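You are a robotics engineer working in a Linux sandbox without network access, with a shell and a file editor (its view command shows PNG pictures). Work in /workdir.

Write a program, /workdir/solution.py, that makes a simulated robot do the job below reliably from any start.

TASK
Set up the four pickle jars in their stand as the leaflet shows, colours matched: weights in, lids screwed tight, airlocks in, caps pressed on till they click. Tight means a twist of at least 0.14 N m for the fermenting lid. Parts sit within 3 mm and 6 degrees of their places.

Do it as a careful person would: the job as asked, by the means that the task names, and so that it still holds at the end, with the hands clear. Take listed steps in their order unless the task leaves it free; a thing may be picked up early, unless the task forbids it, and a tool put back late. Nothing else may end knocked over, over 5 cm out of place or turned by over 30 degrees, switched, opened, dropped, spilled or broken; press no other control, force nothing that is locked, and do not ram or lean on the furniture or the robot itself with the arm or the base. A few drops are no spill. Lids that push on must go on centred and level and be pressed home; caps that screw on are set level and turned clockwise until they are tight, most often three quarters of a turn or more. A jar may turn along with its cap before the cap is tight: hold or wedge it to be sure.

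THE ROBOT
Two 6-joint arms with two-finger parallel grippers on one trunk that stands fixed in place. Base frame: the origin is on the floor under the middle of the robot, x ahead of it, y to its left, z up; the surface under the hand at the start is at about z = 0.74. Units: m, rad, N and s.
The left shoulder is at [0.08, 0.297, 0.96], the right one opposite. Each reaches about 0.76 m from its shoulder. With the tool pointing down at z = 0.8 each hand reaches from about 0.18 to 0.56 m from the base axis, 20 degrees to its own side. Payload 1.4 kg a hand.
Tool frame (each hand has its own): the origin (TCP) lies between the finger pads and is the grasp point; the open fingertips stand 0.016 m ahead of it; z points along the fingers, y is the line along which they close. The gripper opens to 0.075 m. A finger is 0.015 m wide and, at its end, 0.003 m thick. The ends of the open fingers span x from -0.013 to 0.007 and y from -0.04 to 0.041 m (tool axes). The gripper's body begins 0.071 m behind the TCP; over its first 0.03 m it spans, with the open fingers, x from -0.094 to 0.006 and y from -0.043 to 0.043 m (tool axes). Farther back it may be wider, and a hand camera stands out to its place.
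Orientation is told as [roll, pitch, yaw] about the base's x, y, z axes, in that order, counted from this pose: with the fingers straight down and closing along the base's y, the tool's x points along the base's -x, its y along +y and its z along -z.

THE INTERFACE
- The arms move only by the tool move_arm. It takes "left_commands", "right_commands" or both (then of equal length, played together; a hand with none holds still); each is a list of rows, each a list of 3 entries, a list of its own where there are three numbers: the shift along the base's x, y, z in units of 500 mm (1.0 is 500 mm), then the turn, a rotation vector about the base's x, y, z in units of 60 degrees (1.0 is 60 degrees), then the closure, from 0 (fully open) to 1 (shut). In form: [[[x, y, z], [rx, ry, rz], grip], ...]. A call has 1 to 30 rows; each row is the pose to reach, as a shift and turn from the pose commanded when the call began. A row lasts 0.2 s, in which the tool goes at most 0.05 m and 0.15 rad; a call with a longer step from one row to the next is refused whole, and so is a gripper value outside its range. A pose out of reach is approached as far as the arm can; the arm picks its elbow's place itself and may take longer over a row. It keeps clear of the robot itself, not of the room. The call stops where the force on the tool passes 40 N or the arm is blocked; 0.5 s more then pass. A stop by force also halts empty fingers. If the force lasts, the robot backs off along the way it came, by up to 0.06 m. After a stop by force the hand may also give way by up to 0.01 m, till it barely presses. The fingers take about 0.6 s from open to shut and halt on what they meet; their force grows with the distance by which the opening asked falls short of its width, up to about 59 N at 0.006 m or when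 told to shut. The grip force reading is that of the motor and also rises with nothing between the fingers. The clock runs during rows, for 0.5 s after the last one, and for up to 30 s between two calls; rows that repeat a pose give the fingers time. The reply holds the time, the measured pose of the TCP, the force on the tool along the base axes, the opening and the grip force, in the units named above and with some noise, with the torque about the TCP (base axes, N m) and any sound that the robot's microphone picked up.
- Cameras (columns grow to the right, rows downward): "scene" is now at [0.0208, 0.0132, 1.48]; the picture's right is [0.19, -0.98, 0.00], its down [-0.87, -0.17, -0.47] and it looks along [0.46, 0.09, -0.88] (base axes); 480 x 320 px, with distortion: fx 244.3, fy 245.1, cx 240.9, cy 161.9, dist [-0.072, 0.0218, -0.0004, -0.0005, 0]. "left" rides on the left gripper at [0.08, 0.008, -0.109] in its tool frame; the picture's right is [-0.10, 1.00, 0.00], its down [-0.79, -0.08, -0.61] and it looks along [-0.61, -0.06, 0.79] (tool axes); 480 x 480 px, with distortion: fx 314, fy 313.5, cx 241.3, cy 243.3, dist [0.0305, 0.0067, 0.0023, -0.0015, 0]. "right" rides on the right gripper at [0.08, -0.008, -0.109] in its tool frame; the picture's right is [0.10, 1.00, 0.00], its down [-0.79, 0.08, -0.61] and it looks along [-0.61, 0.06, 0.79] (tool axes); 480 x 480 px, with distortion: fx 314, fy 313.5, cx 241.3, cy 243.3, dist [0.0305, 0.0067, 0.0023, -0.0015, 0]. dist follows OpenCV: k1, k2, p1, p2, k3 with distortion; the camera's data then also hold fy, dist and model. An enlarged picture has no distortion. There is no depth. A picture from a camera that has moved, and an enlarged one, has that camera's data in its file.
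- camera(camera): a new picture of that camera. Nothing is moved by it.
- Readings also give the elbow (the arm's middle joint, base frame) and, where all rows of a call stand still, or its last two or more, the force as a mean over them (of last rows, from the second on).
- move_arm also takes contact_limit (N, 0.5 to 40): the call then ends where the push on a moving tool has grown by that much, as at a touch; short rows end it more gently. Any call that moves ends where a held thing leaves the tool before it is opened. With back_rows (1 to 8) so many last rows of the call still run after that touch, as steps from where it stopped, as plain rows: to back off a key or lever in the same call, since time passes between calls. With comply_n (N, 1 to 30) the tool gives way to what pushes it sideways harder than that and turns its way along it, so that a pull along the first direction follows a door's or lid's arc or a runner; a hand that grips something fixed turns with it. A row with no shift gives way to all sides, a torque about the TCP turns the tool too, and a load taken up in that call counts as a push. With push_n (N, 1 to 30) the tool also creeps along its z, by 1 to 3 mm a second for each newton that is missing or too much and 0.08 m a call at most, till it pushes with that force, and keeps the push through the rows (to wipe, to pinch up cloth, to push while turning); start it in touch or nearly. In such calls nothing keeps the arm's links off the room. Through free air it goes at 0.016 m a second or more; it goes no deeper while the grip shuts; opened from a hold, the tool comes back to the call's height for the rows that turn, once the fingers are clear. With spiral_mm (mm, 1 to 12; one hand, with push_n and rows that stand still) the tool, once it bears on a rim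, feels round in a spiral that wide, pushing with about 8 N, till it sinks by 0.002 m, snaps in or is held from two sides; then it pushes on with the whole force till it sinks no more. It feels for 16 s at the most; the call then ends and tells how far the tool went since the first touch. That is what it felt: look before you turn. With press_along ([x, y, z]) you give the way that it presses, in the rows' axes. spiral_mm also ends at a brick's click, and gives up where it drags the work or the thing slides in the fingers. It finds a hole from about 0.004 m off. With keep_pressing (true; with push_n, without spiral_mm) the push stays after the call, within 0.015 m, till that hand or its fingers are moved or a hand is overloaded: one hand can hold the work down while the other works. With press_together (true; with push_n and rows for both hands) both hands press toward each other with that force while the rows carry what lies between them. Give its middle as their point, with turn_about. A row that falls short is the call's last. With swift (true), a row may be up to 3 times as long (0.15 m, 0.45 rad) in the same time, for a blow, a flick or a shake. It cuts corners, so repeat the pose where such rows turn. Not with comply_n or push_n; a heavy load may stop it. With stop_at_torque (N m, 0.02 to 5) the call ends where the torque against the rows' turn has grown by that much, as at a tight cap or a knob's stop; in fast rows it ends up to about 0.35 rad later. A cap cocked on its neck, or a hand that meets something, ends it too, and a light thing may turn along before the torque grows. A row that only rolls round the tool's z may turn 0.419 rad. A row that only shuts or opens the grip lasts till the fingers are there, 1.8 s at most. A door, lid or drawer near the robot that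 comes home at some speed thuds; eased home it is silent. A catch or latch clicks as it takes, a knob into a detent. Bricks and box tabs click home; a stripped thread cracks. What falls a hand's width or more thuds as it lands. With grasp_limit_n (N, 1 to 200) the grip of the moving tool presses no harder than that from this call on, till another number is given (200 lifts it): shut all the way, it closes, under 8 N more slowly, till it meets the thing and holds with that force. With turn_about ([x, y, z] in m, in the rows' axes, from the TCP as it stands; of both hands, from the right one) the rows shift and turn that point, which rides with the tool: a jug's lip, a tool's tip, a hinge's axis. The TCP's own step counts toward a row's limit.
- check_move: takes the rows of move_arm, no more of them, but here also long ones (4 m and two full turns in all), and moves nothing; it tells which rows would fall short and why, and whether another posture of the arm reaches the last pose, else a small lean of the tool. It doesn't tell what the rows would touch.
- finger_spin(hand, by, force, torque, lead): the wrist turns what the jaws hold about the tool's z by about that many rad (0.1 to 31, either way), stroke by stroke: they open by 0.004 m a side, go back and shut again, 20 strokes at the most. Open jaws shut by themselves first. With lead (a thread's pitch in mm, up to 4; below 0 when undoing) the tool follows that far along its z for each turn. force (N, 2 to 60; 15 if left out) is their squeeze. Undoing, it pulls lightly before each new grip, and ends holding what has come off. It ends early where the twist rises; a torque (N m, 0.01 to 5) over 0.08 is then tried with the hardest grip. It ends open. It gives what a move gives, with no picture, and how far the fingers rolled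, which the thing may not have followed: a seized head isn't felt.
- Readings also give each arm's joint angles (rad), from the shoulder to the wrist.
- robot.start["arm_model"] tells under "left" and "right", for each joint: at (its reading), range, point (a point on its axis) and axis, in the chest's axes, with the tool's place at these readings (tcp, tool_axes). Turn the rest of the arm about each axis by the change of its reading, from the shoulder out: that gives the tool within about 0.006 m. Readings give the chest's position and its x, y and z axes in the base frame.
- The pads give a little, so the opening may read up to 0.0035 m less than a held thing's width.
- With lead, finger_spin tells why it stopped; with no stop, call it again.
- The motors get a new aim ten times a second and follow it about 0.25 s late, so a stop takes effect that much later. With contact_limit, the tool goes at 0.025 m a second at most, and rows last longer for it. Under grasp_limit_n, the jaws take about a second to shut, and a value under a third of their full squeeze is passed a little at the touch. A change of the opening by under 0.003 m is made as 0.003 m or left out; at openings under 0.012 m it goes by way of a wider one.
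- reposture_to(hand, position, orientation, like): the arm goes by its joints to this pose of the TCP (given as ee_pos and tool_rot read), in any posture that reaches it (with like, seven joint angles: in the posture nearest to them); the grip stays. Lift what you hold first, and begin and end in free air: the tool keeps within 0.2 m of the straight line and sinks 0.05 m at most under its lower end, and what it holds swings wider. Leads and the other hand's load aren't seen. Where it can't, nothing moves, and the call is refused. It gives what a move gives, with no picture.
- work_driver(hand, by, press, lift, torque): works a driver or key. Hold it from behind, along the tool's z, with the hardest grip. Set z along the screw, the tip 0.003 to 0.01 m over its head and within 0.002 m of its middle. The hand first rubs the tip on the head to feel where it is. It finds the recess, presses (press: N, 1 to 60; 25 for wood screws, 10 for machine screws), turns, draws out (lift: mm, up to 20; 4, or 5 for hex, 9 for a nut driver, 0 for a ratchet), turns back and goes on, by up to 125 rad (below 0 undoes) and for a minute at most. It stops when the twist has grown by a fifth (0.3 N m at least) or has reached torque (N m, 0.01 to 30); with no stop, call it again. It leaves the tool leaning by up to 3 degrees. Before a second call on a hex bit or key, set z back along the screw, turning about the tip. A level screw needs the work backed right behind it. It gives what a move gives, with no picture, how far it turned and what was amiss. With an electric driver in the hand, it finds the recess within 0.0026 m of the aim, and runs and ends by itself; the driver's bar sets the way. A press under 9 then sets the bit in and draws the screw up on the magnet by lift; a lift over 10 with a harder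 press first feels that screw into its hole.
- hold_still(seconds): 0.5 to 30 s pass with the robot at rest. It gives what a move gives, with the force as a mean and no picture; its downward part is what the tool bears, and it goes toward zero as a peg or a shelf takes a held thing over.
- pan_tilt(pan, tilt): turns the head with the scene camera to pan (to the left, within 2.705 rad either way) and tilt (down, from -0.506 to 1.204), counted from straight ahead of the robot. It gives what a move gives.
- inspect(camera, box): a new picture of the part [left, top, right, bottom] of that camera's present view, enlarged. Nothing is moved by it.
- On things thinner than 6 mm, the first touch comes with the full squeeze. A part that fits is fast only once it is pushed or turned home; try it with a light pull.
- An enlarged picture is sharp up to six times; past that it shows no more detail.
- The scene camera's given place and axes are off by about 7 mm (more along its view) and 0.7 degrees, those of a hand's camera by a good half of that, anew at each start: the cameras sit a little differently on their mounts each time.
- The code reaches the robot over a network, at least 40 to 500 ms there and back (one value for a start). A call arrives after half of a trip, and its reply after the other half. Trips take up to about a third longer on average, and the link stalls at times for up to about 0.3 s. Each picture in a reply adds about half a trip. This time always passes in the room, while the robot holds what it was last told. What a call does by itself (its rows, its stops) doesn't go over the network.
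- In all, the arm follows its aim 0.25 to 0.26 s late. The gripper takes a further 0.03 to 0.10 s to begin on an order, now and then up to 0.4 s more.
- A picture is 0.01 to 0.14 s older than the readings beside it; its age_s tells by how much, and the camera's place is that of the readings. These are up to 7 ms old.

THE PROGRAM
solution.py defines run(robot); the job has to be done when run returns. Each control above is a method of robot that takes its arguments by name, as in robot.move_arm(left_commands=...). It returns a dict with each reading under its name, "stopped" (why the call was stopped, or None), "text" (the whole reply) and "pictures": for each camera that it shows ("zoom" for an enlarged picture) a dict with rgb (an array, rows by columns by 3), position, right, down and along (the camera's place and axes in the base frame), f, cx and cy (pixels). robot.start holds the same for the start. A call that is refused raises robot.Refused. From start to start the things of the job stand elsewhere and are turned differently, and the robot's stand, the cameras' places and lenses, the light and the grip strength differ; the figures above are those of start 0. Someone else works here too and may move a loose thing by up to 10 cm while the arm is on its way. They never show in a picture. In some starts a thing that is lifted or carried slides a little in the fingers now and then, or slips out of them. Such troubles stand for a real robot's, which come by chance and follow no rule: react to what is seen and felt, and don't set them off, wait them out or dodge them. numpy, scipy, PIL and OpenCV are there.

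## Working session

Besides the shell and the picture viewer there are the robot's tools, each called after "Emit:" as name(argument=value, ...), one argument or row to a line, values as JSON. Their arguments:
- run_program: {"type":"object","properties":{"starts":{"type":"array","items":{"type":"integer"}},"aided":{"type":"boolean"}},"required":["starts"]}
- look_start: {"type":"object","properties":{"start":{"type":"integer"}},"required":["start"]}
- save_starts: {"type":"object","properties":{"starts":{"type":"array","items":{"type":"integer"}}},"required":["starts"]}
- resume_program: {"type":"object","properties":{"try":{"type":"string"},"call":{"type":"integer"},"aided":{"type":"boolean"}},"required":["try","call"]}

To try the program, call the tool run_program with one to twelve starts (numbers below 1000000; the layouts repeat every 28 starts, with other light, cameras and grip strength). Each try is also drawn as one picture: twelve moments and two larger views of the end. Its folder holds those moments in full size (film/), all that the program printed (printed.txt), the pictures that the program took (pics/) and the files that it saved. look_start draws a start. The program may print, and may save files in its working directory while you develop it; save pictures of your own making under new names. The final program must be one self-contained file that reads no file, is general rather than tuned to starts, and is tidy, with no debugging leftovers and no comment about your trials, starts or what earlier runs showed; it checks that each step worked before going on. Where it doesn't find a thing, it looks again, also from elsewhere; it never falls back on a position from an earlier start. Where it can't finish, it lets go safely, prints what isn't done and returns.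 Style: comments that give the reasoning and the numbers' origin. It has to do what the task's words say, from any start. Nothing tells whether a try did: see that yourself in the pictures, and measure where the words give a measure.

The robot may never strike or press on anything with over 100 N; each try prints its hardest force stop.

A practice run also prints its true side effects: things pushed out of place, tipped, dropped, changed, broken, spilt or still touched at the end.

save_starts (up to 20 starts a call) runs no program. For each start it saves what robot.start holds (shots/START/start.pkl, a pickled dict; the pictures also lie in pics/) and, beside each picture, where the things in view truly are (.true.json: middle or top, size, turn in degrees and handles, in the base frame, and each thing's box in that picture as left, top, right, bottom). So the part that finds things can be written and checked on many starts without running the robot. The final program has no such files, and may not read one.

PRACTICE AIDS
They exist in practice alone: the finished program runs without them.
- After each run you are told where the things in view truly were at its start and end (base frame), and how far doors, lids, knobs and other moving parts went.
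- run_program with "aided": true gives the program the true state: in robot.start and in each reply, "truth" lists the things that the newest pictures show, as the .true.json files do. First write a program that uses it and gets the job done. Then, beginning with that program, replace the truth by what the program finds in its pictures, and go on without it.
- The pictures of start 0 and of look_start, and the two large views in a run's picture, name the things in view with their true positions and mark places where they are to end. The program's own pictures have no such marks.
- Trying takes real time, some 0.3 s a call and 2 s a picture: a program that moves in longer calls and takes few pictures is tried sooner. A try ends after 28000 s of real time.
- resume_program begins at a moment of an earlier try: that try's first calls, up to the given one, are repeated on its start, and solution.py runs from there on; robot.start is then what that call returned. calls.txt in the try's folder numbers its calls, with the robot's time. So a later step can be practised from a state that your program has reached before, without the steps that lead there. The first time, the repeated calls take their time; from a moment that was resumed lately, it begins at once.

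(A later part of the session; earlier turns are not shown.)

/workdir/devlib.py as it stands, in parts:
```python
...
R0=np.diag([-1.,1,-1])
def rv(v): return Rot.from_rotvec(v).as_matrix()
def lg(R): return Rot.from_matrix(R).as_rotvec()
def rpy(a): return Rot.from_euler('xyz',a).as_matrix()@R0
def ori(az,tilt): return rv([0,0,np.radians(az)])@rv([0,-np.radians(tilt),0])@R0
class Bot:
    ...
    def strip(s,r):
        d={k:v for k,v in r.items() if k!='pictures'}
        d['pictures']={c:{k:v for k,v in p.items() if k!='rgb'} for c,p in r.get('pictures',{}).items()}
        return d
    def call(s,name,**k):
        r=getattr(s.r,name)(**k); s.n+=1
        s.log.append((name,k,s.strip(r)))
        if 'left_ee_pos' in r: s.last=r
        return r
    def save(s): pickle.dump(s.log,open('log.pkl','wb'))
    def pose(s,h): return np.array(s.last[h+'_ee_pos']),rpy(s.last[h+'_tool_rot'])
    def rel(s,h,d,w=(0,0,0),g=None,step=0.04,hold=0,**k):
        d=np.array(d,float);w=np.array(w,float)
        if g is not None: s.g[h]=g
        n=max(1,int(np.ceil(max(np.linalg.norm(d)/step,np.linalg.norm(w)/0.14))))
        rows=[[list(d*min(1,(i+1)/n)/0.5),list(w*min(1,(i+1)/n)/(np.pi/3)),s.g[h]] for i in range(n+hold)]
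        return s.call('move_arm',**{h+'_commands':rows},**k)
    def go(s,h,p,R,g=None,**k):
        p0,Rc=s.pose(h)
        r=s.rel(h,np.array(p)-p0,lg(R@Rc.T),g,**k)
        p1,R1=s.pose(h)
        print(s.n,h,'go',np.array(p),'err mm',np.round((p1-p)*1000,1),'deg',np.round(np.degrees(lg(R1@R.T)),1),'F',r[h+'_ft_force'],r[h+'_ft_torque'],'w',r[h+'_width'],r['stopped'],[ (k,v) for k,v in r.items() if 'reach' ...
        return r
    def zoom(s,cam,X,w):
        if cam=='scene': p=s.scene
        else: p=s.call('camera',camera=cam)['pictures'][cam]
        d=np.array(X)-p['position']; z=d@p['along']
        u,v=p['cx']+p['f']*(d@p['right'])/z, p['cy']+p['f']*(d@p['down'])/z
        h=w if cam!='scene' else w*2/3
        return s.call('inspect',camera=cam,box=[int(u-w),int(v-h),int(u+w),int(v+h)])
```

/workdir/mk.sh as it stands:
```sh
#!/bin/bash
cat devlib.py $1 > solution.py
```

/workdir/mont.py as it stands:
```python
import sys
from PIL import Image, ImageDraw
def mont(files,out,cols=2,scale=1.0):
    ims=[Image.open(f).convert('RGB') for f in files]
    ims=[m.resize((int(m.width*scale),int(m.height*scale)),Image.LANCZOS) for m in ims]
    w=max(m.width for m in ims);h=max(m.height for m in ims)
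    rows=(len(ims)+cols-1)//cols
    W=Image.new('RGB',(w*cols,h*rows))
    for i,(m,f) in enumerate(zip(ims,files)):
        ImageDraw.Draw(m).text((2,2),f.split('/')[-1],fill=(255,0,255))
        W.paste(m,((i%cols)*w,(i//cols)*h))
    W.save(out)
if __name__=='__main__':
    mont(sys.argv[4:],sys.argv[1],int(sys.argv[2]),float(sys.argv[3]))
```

Emit:
run_program(
  starts=[0],
)

```text
start 0: the program ran to its end; ended at 59 s after 67 calls; force stops 0; side effects: none; picture: runs/006_start0/film.png
truly, at the start (base frame, m): pickle stand middle [0.457, 0.097, 0.753], turned -93.0 degrees; fermenting cabbage jar middle [0.578, 0.101, 0.787], turned 97.0 degrees; pickling weight middle [0.427, 0.581, 0.751], turned -12.0 degrees; airlock middle [0.634, 0.442, 0.777], turned -34.0 degrees; fermenting radish jar middle [0.466, 0.429, 0.787], turned 147.0 degrees; pickling weight middle [0.3, 0.497, 0.751], turned -15.0 degrees; airlock middle [0.293, 0.286, 0.777], turned 55.0 degrees; fermenting carrot jar middle [0.37, -0.168, 0.787], turned -26.0 degrees; pickling weight middle [0.471, 0.353, 0.751], turned 93.0 degrees; airlock middle [0.608, 0.209, 0.777], turned -47.0 degrees; fermenting beetroot jar middle [0.622, 0.617, 0.787], turned 7.0 degrees; pickling weight middle [0.304, 0.39, 0.751], turned 87.0 degrees; airlock middle [0.484, 0.505, 0.777], turned 123.0 degrees; fermenting lid middle [0.324, 0.081, 0.753], turned -102.0 degrees; airlock cap middle [0.254, -0.192, 0.746], turned -57.0 degrees; fermenting lid middle [0.589, -0.058, 0.753], turned 152.0 degrees
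truly, at the end (base frame, m): pickle stand middle [0.457, 0.097, 0.753], turned -93.0 degrees; fermenting cabbage jar middle [0.578, 0.101, 0.787], turned 97.0 degrees; pickling weight middle [0.427, 0.581, 0.751], turned -12.0 degrees; airlock middle [0.634, 0.442, 0.777], turned -34.0 degrees; fermenting radish jar middle [0.466, 0.43, 0.787], turned 149.0 degrees; pickling weight middle [0.3, 0.497, 0.751], turned -15.0 degrees; fermenting carrot jar middle [0.37, -0.168, 0.787], turned -26.0 degrees; pickling weight middle [0.471, 0.353, 0.751], turned 93.0 degrees; airlock middle [0.608, 0.209, 0.777], turned -47.0 degrees; fermenting beetroot jar middle [0.622, 0.617, 0.787], turned 7.0 degrees; pickling weight middle [0.304, 0.39, 0.751], turned 87.0 degrees; airlock middle [0.484, 0.505, 0.777], turned 123.0 degrees; fermenting lid middle [0.324, 0.081, 0.753], turned -102.0 degrees; airlock cap middle [0.254, -0.192, 0.746], turned -57.0 degrees; fermenting lid middle [0.589, -0.058, 0.753], turned 152.0 degrees; airlock cap middle [0.474, -0.163, 0.746], turned 134.0 degrees
 err mm [-2.5 -1.  -2.8] deg [-0.1  0.5  0.1] F [-1.0, -0.9, 1.0] [-0.04, 0.03, -0.01] w 0.075 None []
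38 left go [0.3935 0.428  0.93  ] err mm [-2.  -0.6 -6.9] deg [-0.5  0.8 -0. ] F [0.2, -0.4, -1.4] [0.02, -0.03, -0.03] w 0.075 None []
39 left go [0.457 0.2   0.93 ] err mm [ 2.8 -0.3  6. ] deg [ 0.3 -1.2 -0.4] F [-1.5, 0.6, -1.3] [0.0, 0.0, -0.02] w 0.075 None []
40 left go [0.457 0.2   0.83 ] err mm [ 4.2 -0.3  6. ] deg [ 0.1 -0.7 -0.1] F [-0.5, -0.3, 0.7] [0.02, 0.02, 0.02] w 0.075 None []
41 left go [0.457 0.2   0.83 ] err mm [-0.8  1.1 -1.6] deg [ 0.   0.3 -0. ] F [0.2, -0.9, 1.3] [0.01, 0.01, 0.01] w 0.075 None []
44 left go [0.4562 0.2011 0.93  ] err mm [ -3.5   3.  -10.4] deg [0.4 1.4 0.2] F [-3.5, 1.0, -0.5] [0.05, -0.05, 0.01] w 0.075 None []
45 left go [0.5122 0.1249 0.93  ] err mm [ 1.3 -2.8 -0.4] deg [-0.3  0.3  0. ] F [3.2, -0.6, 0.1] [-0.02, 0.06, -0.04] w 0.075 None []
46 left go [0.5122 0.1249 0.85  ] err mm [ 0.2 -1.5 11.7] deg [-0.7 -1.   0. ] F [0.4, -0.7, 2.0] [-0.01, 0.08, 0.02] w 0.075 None []
47 left go [0.5122 0.1249 0.85  ] err mm [-1.2  0.3 -0.9] deg [ 0.1 -0.2 -0.3] F [-0.9, 0.0, 1.5] [0.0, 0.03, 0.02] w 0.075 None []
50 left go [0.511  0.1252 0.93  ] err mm [ -1.1   1.3 -13.4] deg [ 0.5  1.2 -0. ] F [0.6, 0.0, -0.7] [-0.03, -0.06, 0.01] w 0.075 None []
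51 left go [0.5588 0.2177 0.93  ] err mm [ 0.2 -0.4 10.6] deg [ 0.  -1.1  0.1] F [-3.9, 0.9, -0.7] [0.01, -0.05, 0.06] w 0.075 None []
52 left go [0.5588 0.2177 0.825 ] err mm [ 3.9 -0.9  7.9] deg [ 0.1 -0.4  0.2] F [1.2, 0.0, 2.3] [0.03, 0.07, 0.05] w 0.075 None []
53 left go [0.5588 0.2177 0.825 ] err mm [-1.5 -0.4 -2.1] deg [-0.1  0.  -0.3] F [2.6, 0.2, 0.4] [-0.01, 0.04, -0.01] w 0.075 None []
56 left go [0.45 0.1  0.95] err mm [-2.6  3.9 -5.6] deg [ 0.4 -0.1  0.7] F [-3.6, 2.2, -2.1] [0.03, -0.06, 0.02] w 0.075 None []
57 left go [0.4 0.  0.9] err mm [-1.1 -2.7  1.7] deg [-0.4  0.3 -0.5] F [-5.7, 6.8, -2.0] [-0.09, 0.0, 0.0] w 0.075 None []
58 left go [0.4 0.  0.9] err mm [ 1.2 -1.3  0.7] deg [-0.1  0.1 -0. ] F [-2.0, 1.2, 0.1] [-0.02, 0.04, 0.02] w 0.075 None []
63 right go [ 0.2  -0.2   0.93] err mm [ 23.3 -97.3  22. ] deg [ -1.1   7.6 -28.4] F [1.5, -0.8, 0.0] [-0.01, -0.04, -0.03] w 0.075 None [('right hand out of reach, approached as far as the arm can', "row 7 (row 7: the arm would meet the robot's body; short by 0.022 m and 0.105 rad)")]
65 left go [0.4 0.  0.9] err mm [  1.8  -1.1 -11.6] deg [ 0.1  0.5 -0.5] F [6.5, -4.3, 0.4] [-0.02, -0.05, -0.01] w 0.075 None []
```

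```bash
cd /workdir; d=$(ls -d runs/*|tail -1); cat $d/printed.txt; ls $d $d/pics | grep -v json | tr '\n' ' '
```

```text
1 right go [ 0.25 -0.45  0.98] err mm [-3.2  2.6 -1.1] deg [-0.1  0.5 -0.2] F [-1.0, 1.2, -1.0] [0.0, 0.03, -0.03] w 0.075 None []
2 left go [0.3003 0.2591 0.93  ] err mm [0.5 0.2 3.3] deg [-0.1 -0.8 -0. ] F [-0.1, -0.4, 2.2] [0.0, 0.02, -0.02] w 0.075 None []
3 left go [0.293 0.286 0.93 ] err mm [-0.2  0.8 -4.7] deg [0.4 0.9 0.1] F [3.8, -0.9, 0.7] [-0.01, 0.01, 0.03] w 0.075 None []
4 left go [0.293 0.286 0.84 ] err mm [ 2.4 -0.4  3.6] deg [-0.2 -0.7 -0.1] F [0.9, 1.0, 1.4] [0.04, 0.0, 0.01] w 0.075 None []
5 left go [0.293 0.286 0.84 ] err mm [-0.7 -0.1  0.2] deg [-0.1  0.  -0.1] F [-0.9, 0.1, 1.6] [0.0, 0.05, 0.0] w 0.075 None []
8 left go [0.2923 0.2859 0.93  ] err mm [-5.4  0.8 -5.6] deg [ 0.1  1.2 -0.1] F [0.4, 0.0, -1.5] [0.03, -0.02, 0.02] w 0.075 None []
9 left go [0.324 0.081 0.93 ] err mm [ 2.3 -0.6  4.9] deg [-0.8 -0.8  0.4] F [-3.4, 2.1, -2.1] [-0.05, 0.0, -0.02] w 0.075 None []
10 left go [0.324 0.081 0.795] err mm [ 4.1 -3.   1.3] deg [-0.5 -0.3 -0.3] F [-1.8, 2.1, 0.8] [-0.08, 0.04, 0.03] w 0.075 None []
11 left go [0.324 0.081 0.795] err mm [-0.2  1.  -2.5] deg [ 0.2  0.5 -0.2] F [0.6, -0.6, -0.4] [-0.01, 0.05, 0.06] w 0.075 None []
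14 left go [0.3238 0.082  0.93  ] err mm [-3.9  2.  -7.2] deg [ 0.9  1.  -0.1] F [-1.6, 2.1, -1.0] [-0.03, -0.01, 0.01] w 0.075 None []
15 left go [0.304 0.39  0.93 ] err mm [-0.9 -3.3  7. ] deg [ 0.6 -0.9  0.2] F [-2.2, -1.4, -0.3] [0.02, -0.05, -0.01] w 0.075 None []
16 left go [0.304 0.39  0.795] err mm [3.4 2.7 3.4] deg [ 0.6 -0.3 -0.1] F [0.5, -0.5, 0.2] [-0.02, 0.04, 0.02] w 0.075 None []
17 left go [0.304 0.39  0.795] err mm [ 0.3  0.5 -0.6] deg [-0.   0.1 -0.1] F [-1.7, 0.7, 1.7] [0.0, 0.06, -0.03] w 0.075 None []
20 left go [0.3043 0.3905 0.93  ] err mm [-3.2  0.4 -6.8] deg [-0.5  1.3  0.1] F [-0.2, -0.2, -1.6] [0.03, -0.04, 0.02] w 0.075 None []
21 left go [0.466 0.429 0.93 ] err mm [2.7 0.2 4.7] deg [-0.2 -1.3  0.6] F [4.8, 1.0, 1.6] [0.04, 0.01, 0.06] w 0.075 None []
22 left go [0.466 0.429 0.87 ] err mm [-3.  -0.9 -4.8] deg [-0.6  0.9 -0.1] F [4.1, 1.4, -0.2] [-0.01, 0.04, 0.03] w 0.075 None []
23 left go [0.466 0.429 0.87 ] err mm [-2.7 -0.8 -3.4] deg [-0.4  0.7 -0.2] F [-2.6, -1.2, -0.9] [-0.03, -0.01, 0.01] w 0.075 None []
26 left go [0.4633 0.4282 0.93  ] err mm [ 8.7  2.9 13.3] deg [ 1.1 -3.2 -0.1] F [-4.2, -1.3, -1.2] [0.03, -0.1, 0.0] w 0.075 None []
27 left go [0.4457 0.4729 0.93  ] err mm [-3.8 -4.1 -8.9] deg [-1.9  2.3 -0.6] F [3.7, 1.4, 0.3] [-0.01, 0.07, -0.01] w 0.075 None []
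28 left go [0.4457 0.4729 0.84  ] err mm [ 5.9  3.3 11.8] deg [ 1.1 -2.3  0.7] F [-1.2, -0.9, 2.9] [-0.07, 0.01, 0.0] w 0.075 None []
29 left go [0.4457 0.4729 0.84  ] err mm [6.6 3.  9.9] deg [ 1.1 -2.3  0.4] F [-1.4, 0.0, 4.5] [-0.07, -0.09, 0.02] w 0.075 None []
32 left go [0.4523 0.4759 0.93  ] err mm [-14.1  -6.6 -25.1] deg [-1.7  4.3 -0.3] F [1.4, 1.0, -0.2] [0.02, -0.04, -0.01] w 0.075 None []
33 left go [0.396 0.429 0.93 ] err mm [3.6 2.3 4.7] deg [-0.2 -0.2 -0.2] F [2.3, 1.3, 1.1] [0.0, -0.01, 0.03] w 0.075 None []
34 left go [0.396 0.429 0.86 ] err mm [-0.7  0.6  6.3] deg [ 0.2 -0.9 -0.1] F [0.7, 0.7, 2.0] [-0.03, 0.06, 0.0] w 0.075 None []
35 left go [0.396 0.429 0.86 ] err mm [-2.5 -1.  -2.8] deg [-0.1  0.5  0.1] F [-1.0, -0.9, 1.0] [-0.04, 0.03, -0.01] w 0.075 None []
38 left go [0.3935 0.428  0.93  ] err mm [-2.  -0.6 -6.9] deg [-0.5  0.8 -0. ] F [0.2, -0.4, -1.4] [0.02, -0.03, -0.03] w 0.075 None []
39 left go [0.457 0.2   0.93 ] err mm [ 2.8 -0.3  6. ] deg [ 0.3 -1.2 -0.4] F [-1.5, 0.6, -1.3] [0.0, 0.0, -0.02] w 0.075 None []
40 left go [0.457 0.2   0.83 ] err mm [ 4.2 -0.3  6. ] deg [ 0.1 -0.7 -0.1] F [-0.5, -0.3, 0.7] [0.02, 0.02, 0.02] w 0.075 None []
41 left go [0.457 0.2   0.83 ] err mm [-0.8  1.1 -1.6] deg [ 0.   0.3 -0. ] F [0.2, -0.9, 1.3] [0.01, 0.01, 0.01] w 0.075 None []
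44 left go [0.4562 0.2011 0.93  ] err mm [ -3.5   3.  -10.4] deg [0.4 1.4 0.2] F [-3.5, 1.0, -0.5] [0.05, -0.05, 0.01] w 0.075 None []
45 left go [0.5122 0.1249 0.93  ] err mm [ 1.3 -2.8 -0.4] deg [-0.3  0.3  0. ] F [3.2, -0.6, 0.1] [-0.02, 0.06, -0.04] w 0.075 None []
46 left go [0.5122 0.1249 0.85  ] err mm [ 0.2 -1.5 11.7] deg [-0.7 -1.   0. ] F [0.4, -0.7, 2.0] [-0.01, 0.08, 0.02] w 0.075 None []
47 left go [0.5122 0.1249 0.85  ] err mm [-1.2  0.3 -0.9] deg [ 0.1 -0.2 -0.3] F [-0.9, 0.0, 1.5] [0.0, 0.03, 0.02] w 0.075 None []
50 left go [0.511  0.1252 0.93  ] err mm [ -1.1   1.3 -13.4] deg [ 0.5  1.2 -0. ] F [0.6, 0.0, -0.7] [-0.03, -0.06, 0.01] w 0.075 None []
51 left go [0.5588 0.2177 0.93  ] err mm [ 0.2 -0.4 10.6] deg [ 0.  -1.1  0.1] F [-3.9, 0.9, -0.7] [0.01, -0.05, 0.06] w 0.075 None []
52 left go [0.5588 0.2177 0.825 ] err mm [ 3.9 -0.9  7.9] deg [ 0.1 -0.4  0.2] F [1.2, 0.0, 2.3] [0.03, 0.07, 0.05] w 0.075 None []
53 left go [0.5588 0.2177 0.825 ] err mm [-1.5 -0.4 -2.1] deg [-0.1  0.  -0.3] F [2.6, 0.2, 0.4] [-0.01, 0.04, -0.01] w 0.075 None []
56 left go [0.45 0.1  0.95] err mm [-2.6  3.9 -5.6] deg [ 0.4 -0.1  0.7] F [-3.6, 2.2, -2.1] [0.03, -0.06, 0.02] w 0.075 None []
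57 left go [0.4 0.  0.9] err mm [-1.1 -2.7  1.7] deg [-0.4  0.3 -0.5] F [-5.7, 6.8, -2.0] [-0.09, 0.0, 0.0] w 0.075 None []
58 left go [0.4 0.  0.9] err mm [ 1.2 -1.3  0.7] deg [-0.1  0.1 -0. ] F [-2.0, 1.2, 0.1] [-0.02, 0.04, 0.02] w 0.075 None []
63 right go [ 0.2  -0.2   0.93] err mm [ 23.3 -97.3  22. ] deg [ -1.1   7.6 -28.4] F [1.5, -0.8, 0.0] [-0.01, -0.04, -0.03] w 0.075 None [('right hand out of reach, approached as far as the arm can', "row 7 (row 7: the arm would meet the robot's body; short by 0.022 m and 0.105 rad)")]
65 left go [0.4 0.  0.9] err mm [  1.8  -1.1 -11.6] deg [ 0.1  0.5 -0.5] F [6.5, -4.3, 0.4] [-0.02, -0.05, -0.01] w 0.075 None []
runs/006_start0: calls.txt film film.png log.pkl pics printed.txt solution.py  runs/006_start0/pics: 000_left.png 000_right.png 000_scene.png 007_left.png 008_zoom.png 014_left.png 015_zoom.png 021_left.png 022_zoom.png 028_left.png 029_zoom.png 035_left.png 036_zoom.png 041_left.png 043_zoom.png 048_left.png 049_zoom.png 055_left.png 057_zoom.png 062_left.png 063_zoom.png 069_scene.png 070_zoom.png 071_zoom.png 073_right.png 076_right.png 077_zoom.png 
```

```bash
cd /workdir; d=runs/006_start0/pics; python3 mont.py tmp/a.png 3 1.2 $d/008_zoom.png $d/015_zoom.png $d/022_zoom.png $d/029_zoom.png $d/036_zoom.png $d/043_zoom.png $d/049_zoom.png $d/057_zoom.png $d/063_zoom.png;  python3 mont.py tmp/b.png 3 1.2 $d/007_left.png $d/035_left.png $d/048_left.png $d/070_zoom.png $d/071_zoom.png $d/077_zoom.png $d/073_right.png $d/076_right.png $d/062_left.png; head -20 runs/006_start0/calls.txt
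```

```text
1 2.8 s move_arm
2 3.8 s move_arm
3 4.5 s move_arm
4 5.7 s move_arm
5 6.5 s move_arm
6 6.6 s camera
7 6.7 s inspect
8 7.9 s move_arm
9 9.7 s move_arm
10 11.1 s move_arm
11 11.9 s move_arm
12 12.0 s camera
13 12.1 s inspect
14 13.5 s move_arm
15 15.7 s move_arm
16 17.1 s move_arm
17 17.9 s move_arm
18 18.0 s camera
19 18.1 s inspect
20 19.5 s move_arm
```

View /workdir/tmp/a.png

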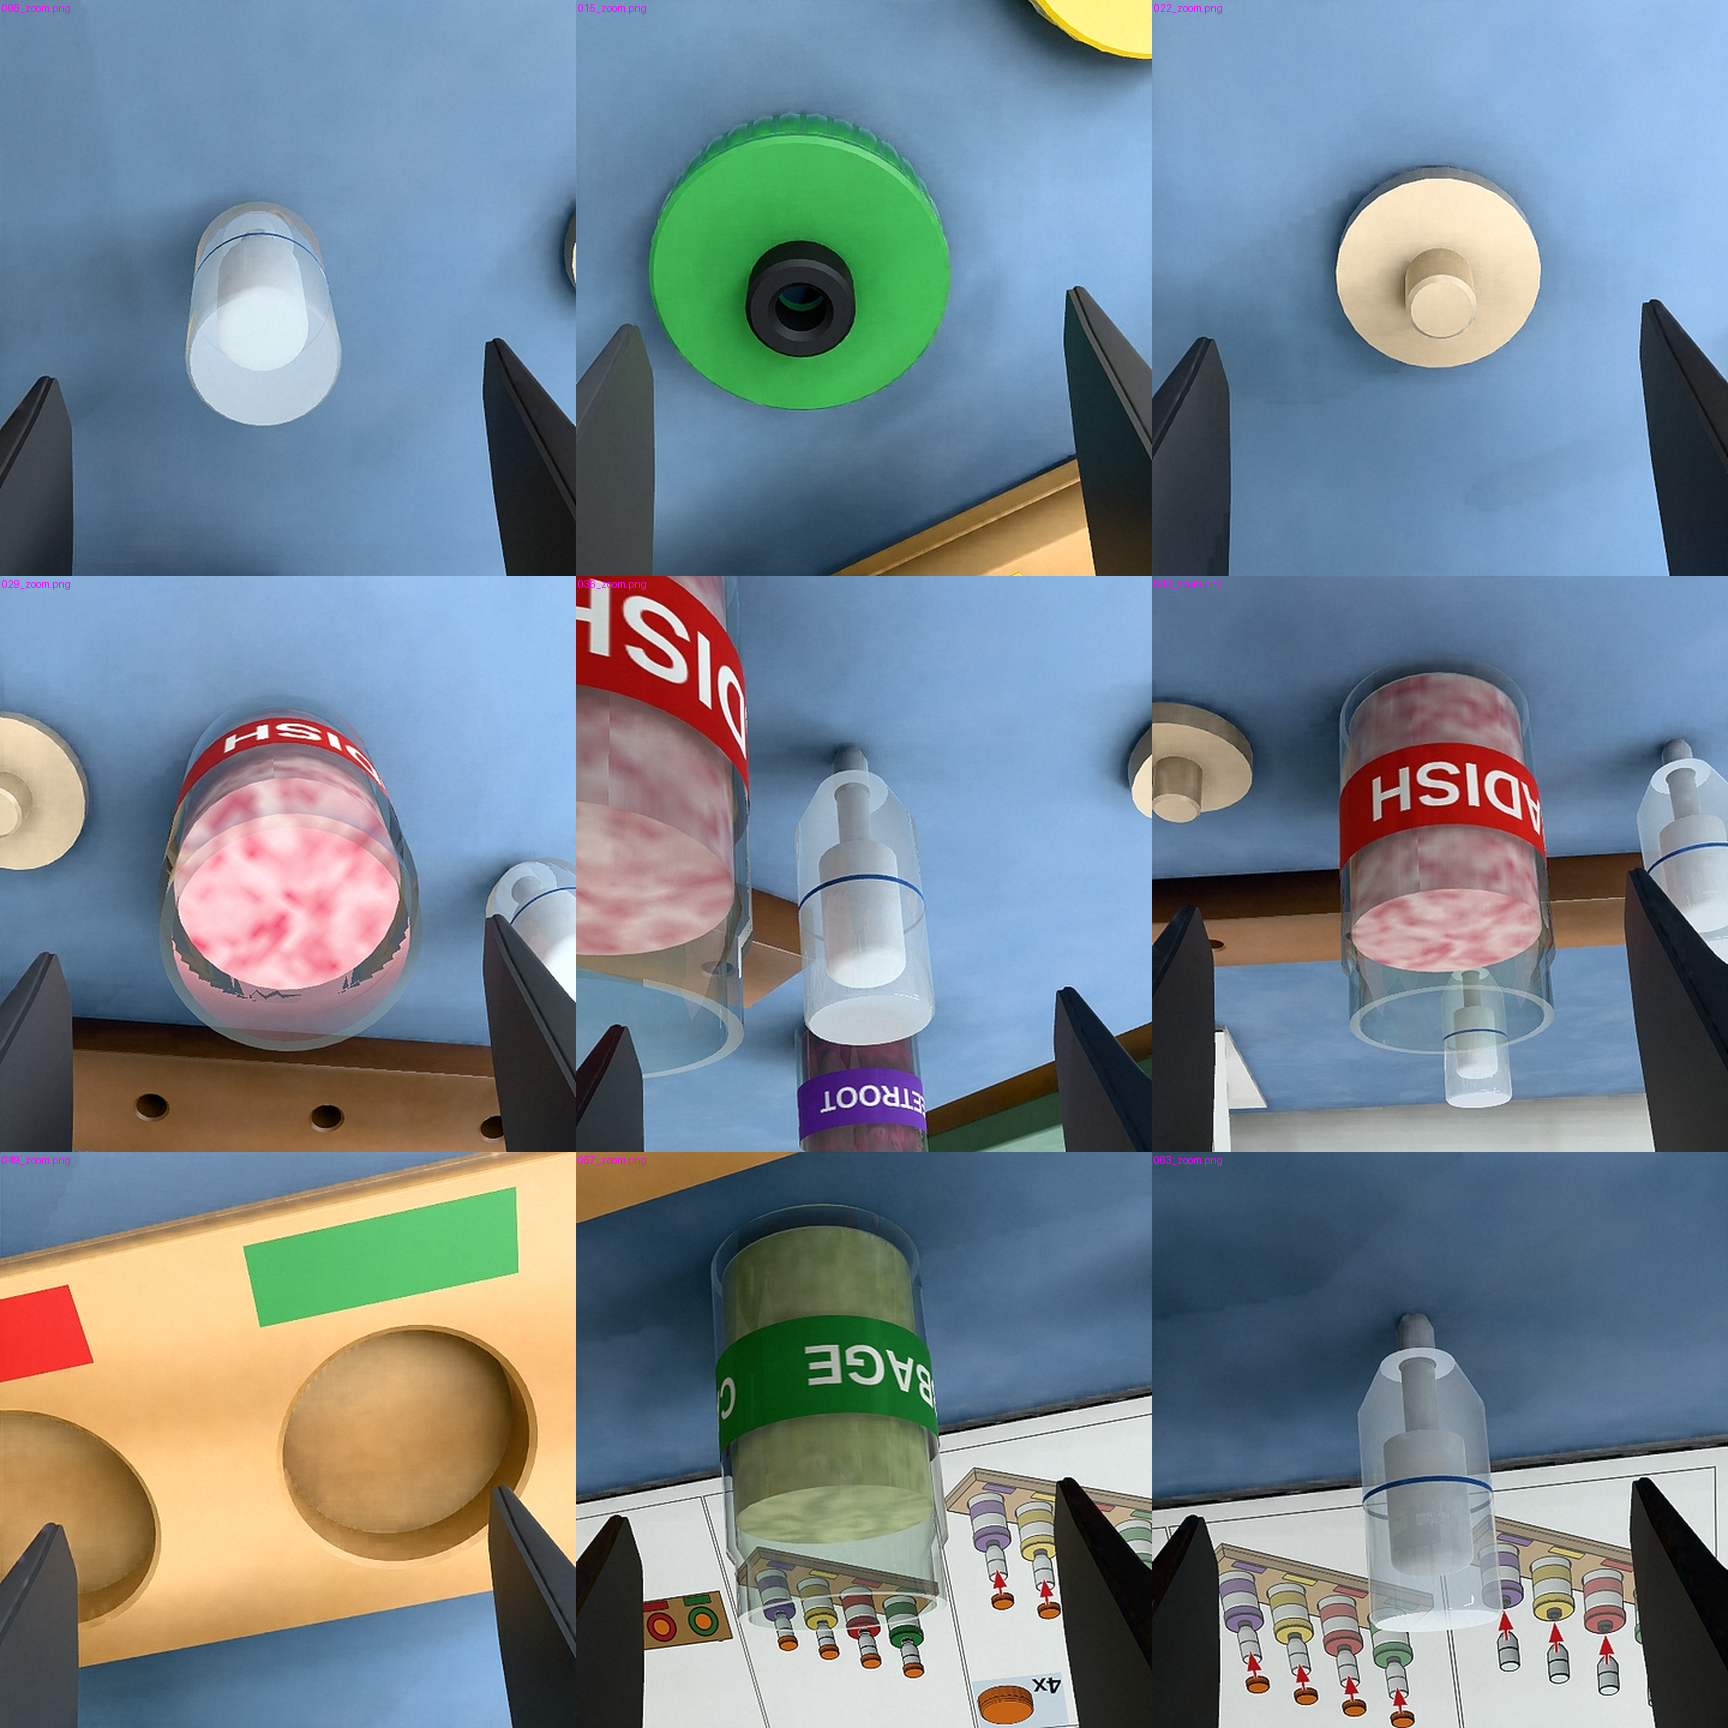

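View /workdir/tmp/b.png

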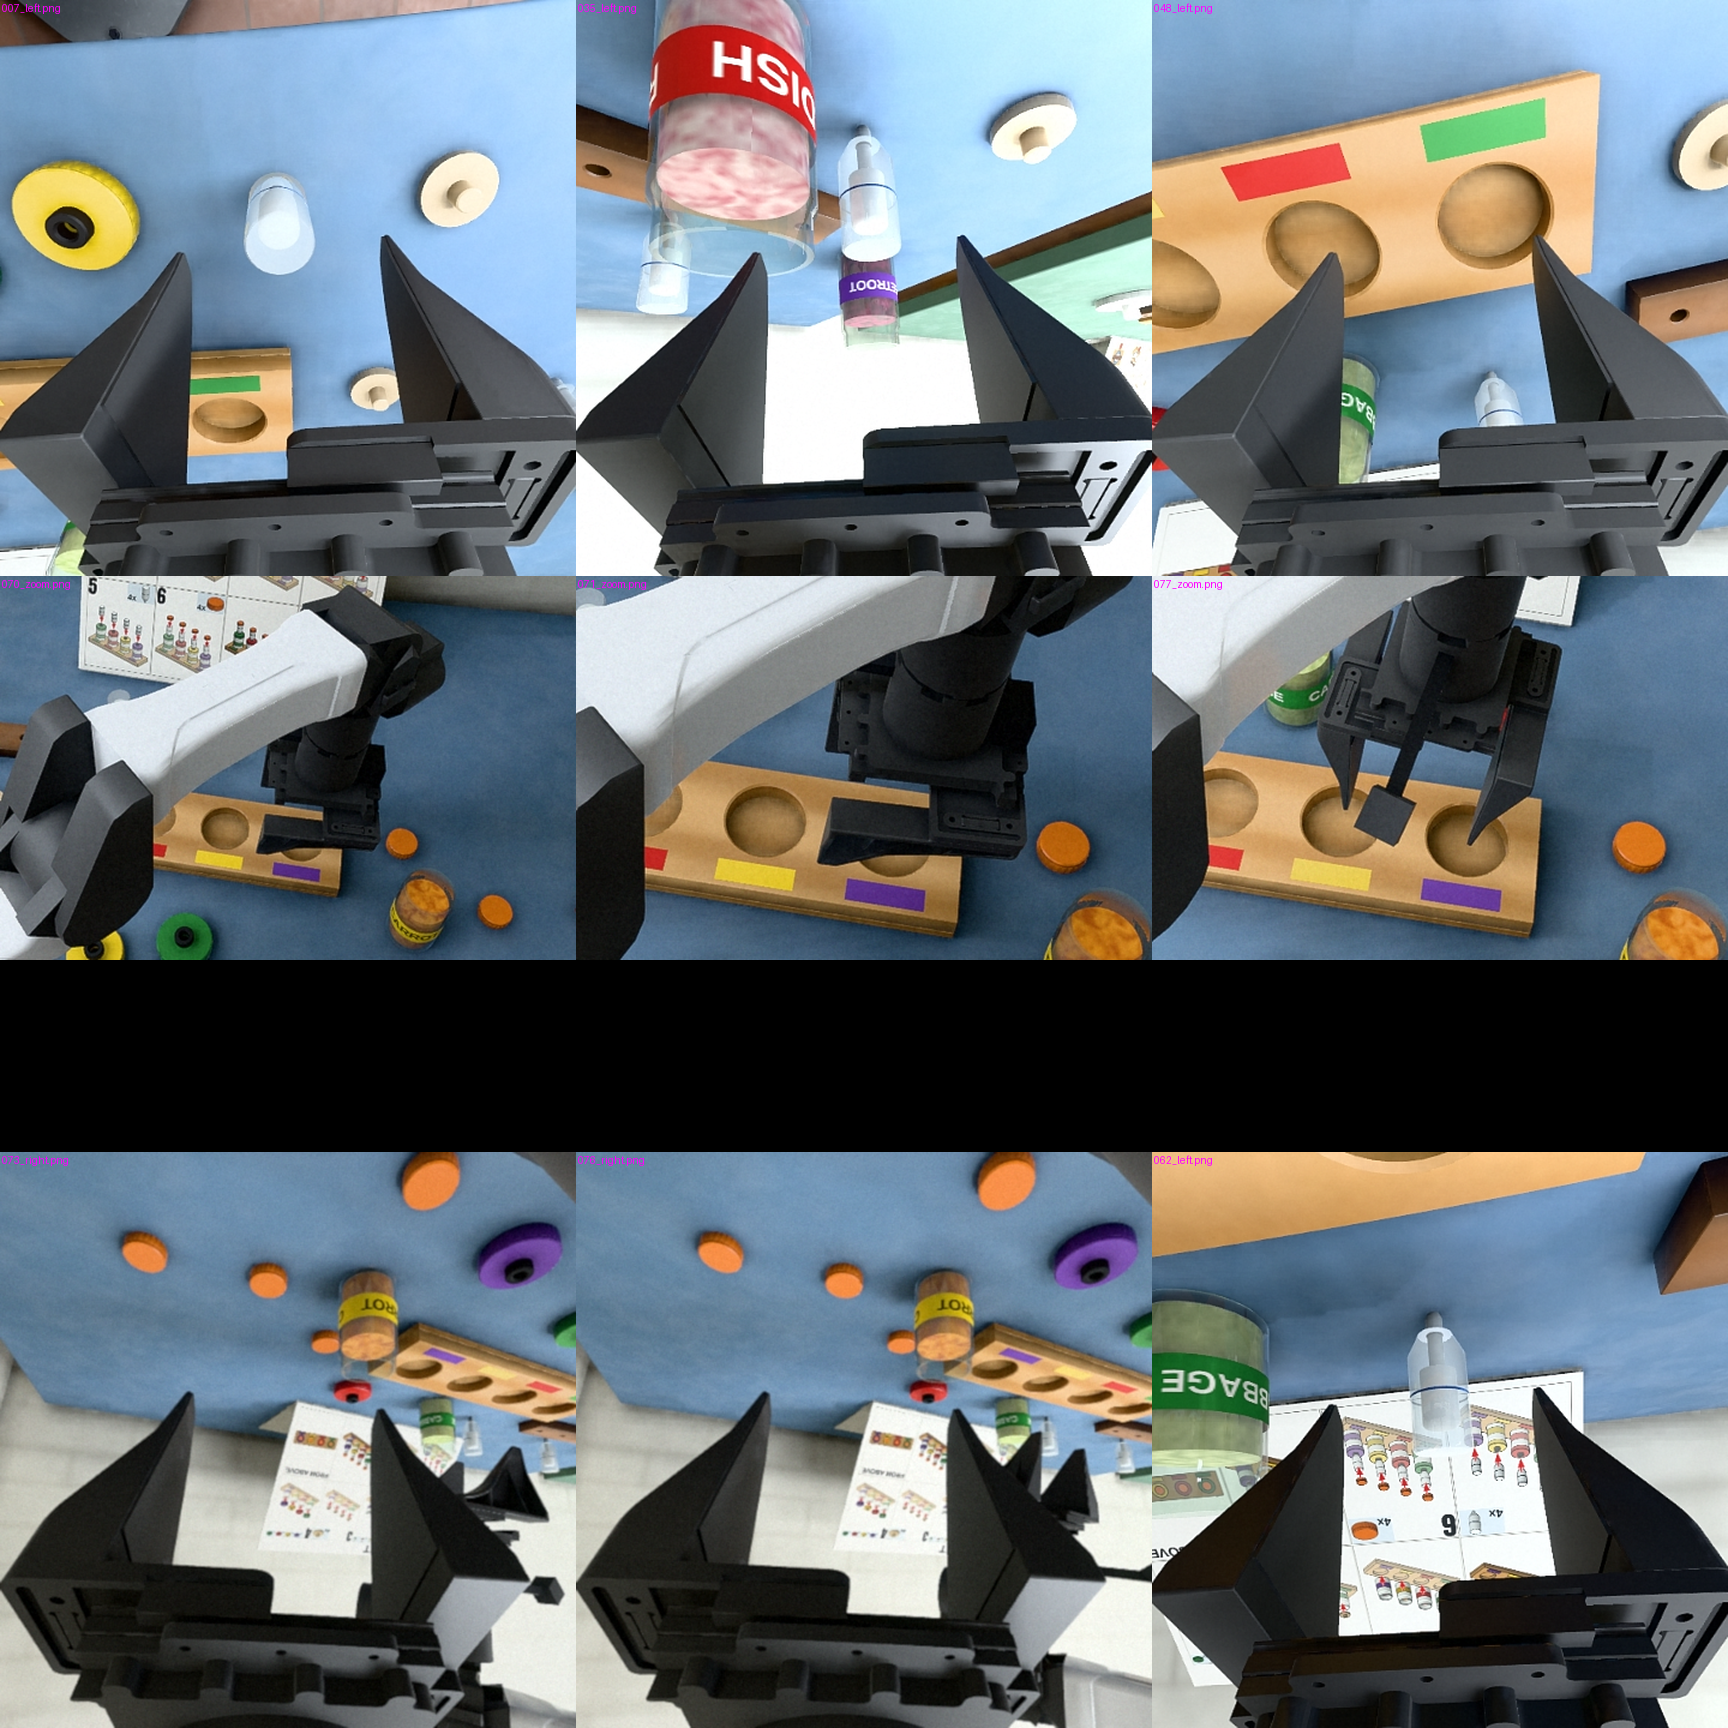

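```bash
cd /workdir; cat > rect.py <<'E'
import pickle,numpy as np,cv2,sys
def rect(p,z,x0,x1,y0,y1,res):
    xs=np.arange(x1,x0,-res);ys=np.arange(y1,y0,-res)
    X,Y=np.meshgrid(xs,ys,indexing='ij')
    P=np.stack([X,Y,np.full_like(X,z)],-1)-p['position']
    c=np.stack([P@p['right'],P@p['down'],P@p['along']],-1).reshape(-1,3)
    K=np.array([[p['f'],0,p['cx']],[0,p.get('fy',p['f']),p['cy']],[0,0,1]])
    uv,_=cv2.projectPoints(c,np.zeros(3),np.zeros(3),K,np.array(p.get('dist',np.zeros(5)),float))
    uv=uv.reshape(X.shape+(2,)).astype(np.float32)
    im=cv2.remap(p['rgb'],uv[...,0],uv[...,1],cv2.INTER_CUBIC)
    for x in np.arange(np.ceil(x0*10)/10,x1,0.1):
        r=int((x1-x)/res); cv2.line(im,(0,r),(12,r),(255,0,255)); cv2.putText(im,'%.1f'%x,(14,r+4),0,0.35,(255,0,255))
    for y in np.arange(np.ceil(y0*10)/10,y1,0.1):
        r=int((y1-y)/res); cv2.line(im,(r,0),(r,12),(255,0,255)); cv2.putText(im,'%.1f'%y,(r-12,24),0,0.3,(255,0,255))
    return im
if __name__=='__main__':
    rows=[]
    for s in [0,26,6,20]:
        p=pickle.load(open(f'shots/{s}/start.pkl','rb'))['pictures']['scene']
        rows.append(np.hstack([rect(p,0.74,0.0,1.1,-1.0,0.9,0.0027),rect(p,0.0,-0.3,0.8,-1.2,0.0,0.0027)[:408]]))
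    cv2.imwrite('tmp/a.png',np.vstack(rows)[...,::-1])
E
python3 rect.py
```

```text
(no output)
```

View /workdir/tmp/a.png

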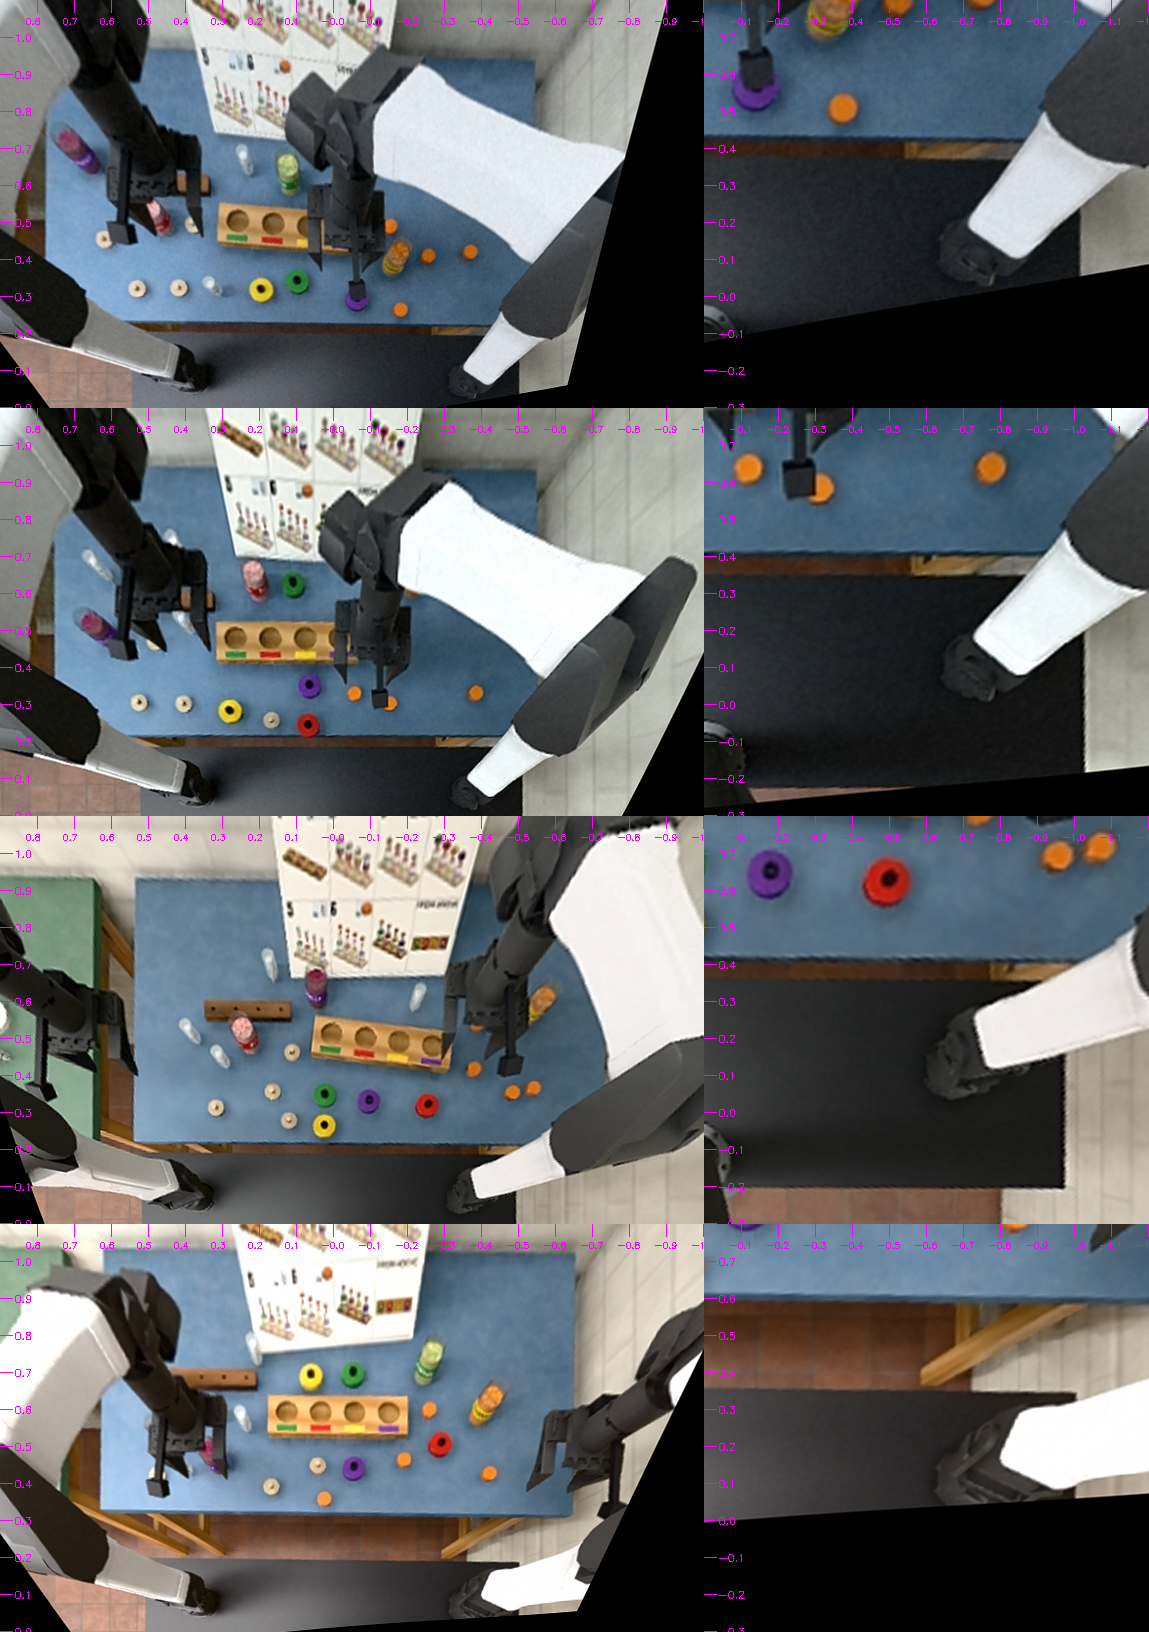

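```bash
cd /workdir
cat >> devlib.py <<'E'
SG={'left':-1,'right':1}
def ik(h,p,R):
    s=SG[h]; W=p+R@np.array([-0.044,0,-0.1663]); d=W-np.array([0.06,-0.3*s,0.96])
    yaw=np.arctan2(d[1],d[0]); Rz=rv([0,0,yaw]); Ra=Rz.T@R; z=Ra[:,2]
    psi=np.arcsin(z[1]); pit=np.arctan2(-z[0],-z[2])
    r=np.hypot(d[0],d[1])-0.02+0.074*np.sin(pit); hh=d[2]+0.074*np.cos(pit)
    L1,L2=0.264,np.hypot(0.245,0.06); D=np.hypot(r,hh)
    c=(D*D-L1*L1-L2*L2)/(2*L1*L2)
    if abs(c)>1: return None
    e=np.arccos(c); q2=np.arctan2(r,hh)-np.arctan2(L2*np.sin(e),L1+L2*np.cos(e)); q4=e+np.arctan2(0.06,0.245)
    q5=pit+np.pi-q2-q4
    M=(rv([0,pit,0])@rv([psi,0,0])).T@Ra@R0.T; roll=np.arctan2(M[1,0],M[0,0])
    q=np.array([s*yaw,q2,q4,q5,np.pi/2-s*psi,-s*roll])
    lo=np.array([-2.58,-1.53,0.3,-1.53,0.04,-2.05]);hi=np.array([3.0,2.05,3.05,1.53,3.1,2.05])
    return q if (q>lo).all() and (q<hi).all() else None
E
python3 - <<'E'
from devlib import *
L=pickle.load(open('runs/006_start0/log.pkl','rb'))
for n,k,r in L[1::9]:
    if 'left_ee_pos' in r:
        for h in ['left','right']:
            q=ik(h,np.array(r[h+'_ee_pos']),rpy(r[h+'_tool_rot'])); print(q-np.delete(r[h+'_joint angles'],2))
E
cat > e2.py <<'E'
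import cv2
def run(robot):
    b=Bot(robot)
    try: main(b)
    finally: b.save()
def shot(b,cam,box=None):
    r=b.call('camera',camera=cam) if box is None else b.call('inspect',camera=cam,box=box)
    p=list(r['pictures'].values())[0]
    cv2.imwrite('p%03d.png'%b.n,p['rgb'][...,::-1]); return p
def main(b):
    rng=np.random.default_rng(int(b.last['left_ee_pos'][0]*1e4))
    T=b.last['truth']
    park={'right':([0.24,-0.42,1.0],ori(-25,5)),'left':([0.19,0.56,1.0],ori(60,5))}
    for h in park: b.go(h,*park[h])
    b.call('pan_tilt',pan=0.0,tilt=0.95)
    b.scene=p=shot(b,'scene')
    def z(X,w):
        d=np.array(X)-p['position']; zz=d@p['along']
        u,v=p['cx']+p['f']*(d@p['right'])/zz, p['cy']+p['f']*(d@p['down'])/zz
        shot(b,'scene',[int(u-w),int(v-w*2/3),int(u+w),int(v+w*2/3)])
    for x in (0.35,0.66):
        for y in (0.42,0,-0.42): z([x,y,0.76],p['f']*0.33)
    done=set()
    for t in T:
        if t['name'] not in done or t['tilt']:
            done.add(t['name'])
            if 'stand' in t['name']:
                for dy in (-0.1,0.1): z(np.array(t['centre'])+[0,dy,0],40)
            else: z(t['centre'],40)
    for h in park:
        s=SG[h]; n=0
        while n<16:
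            yaw=rng.uniform(-25 if h=='left' else -5,50); r=rng.uniform(0.25,0.55); tilt=rng.uniform(-5,35); roll=rng.uniform(-45,45) if n%3 else rng.uniform(-90,90)
            P=np.array([0.06+r*np.cos(np.radians(yaw)),-0.3*s+s*r*np.sin(np.radians(yaw)),rng.uniform(0.885,0.92)])
            R=ori(s*yaw+roll,tilt)
            if ik(h,P,R) is None or P[0]>0.52 or P[0]<0.3 or P[1]<-0.33: continue
            q,Rc=b.pose(h)
            if not all(ik(h,q+(P-q)*t,rv(lg(R@Rc.T)*t)@Rc) is not None for t in np.linspace(0,1,12)): continue
            n+=1
            b.rel(h,P-q,lg(R@Rc.T),hold=2)
            shot(b,h,[0,0,480,480])
            if n==1: shot(b,h)
        b.go(h,b.pose(h)[0]+[0,0,0.03],b.pose(h)[1]); b.go(h,*park[h])
E
./mk.sh e2.py
```

```text
[ 0.0002 -0.0004  0.001   0.0014 -0.0003 -0.0008]
[-0.      0.0001  0.0003  0.0006 -0.0004 -0.0006]
[ 0.0003  0.0009 -0.0005 -0.0003  0.0011  0.0003]
[-0.0001  0.0006  0.0003  0.0003 -0.0014 -0.0005]
[ 0.0008 -0.     -0.0003  0.0005  0.0017  0.0004]
[-0.0005 -0.0002 -0.0007 -0.      0.0003 -0.0008]
[ 0.0002 -0.0006 -0.0014  0.0016  0.0008 -0.    ]
[-0.      0.001  -0.0011  0.0012  0.0005  0.0007]
```

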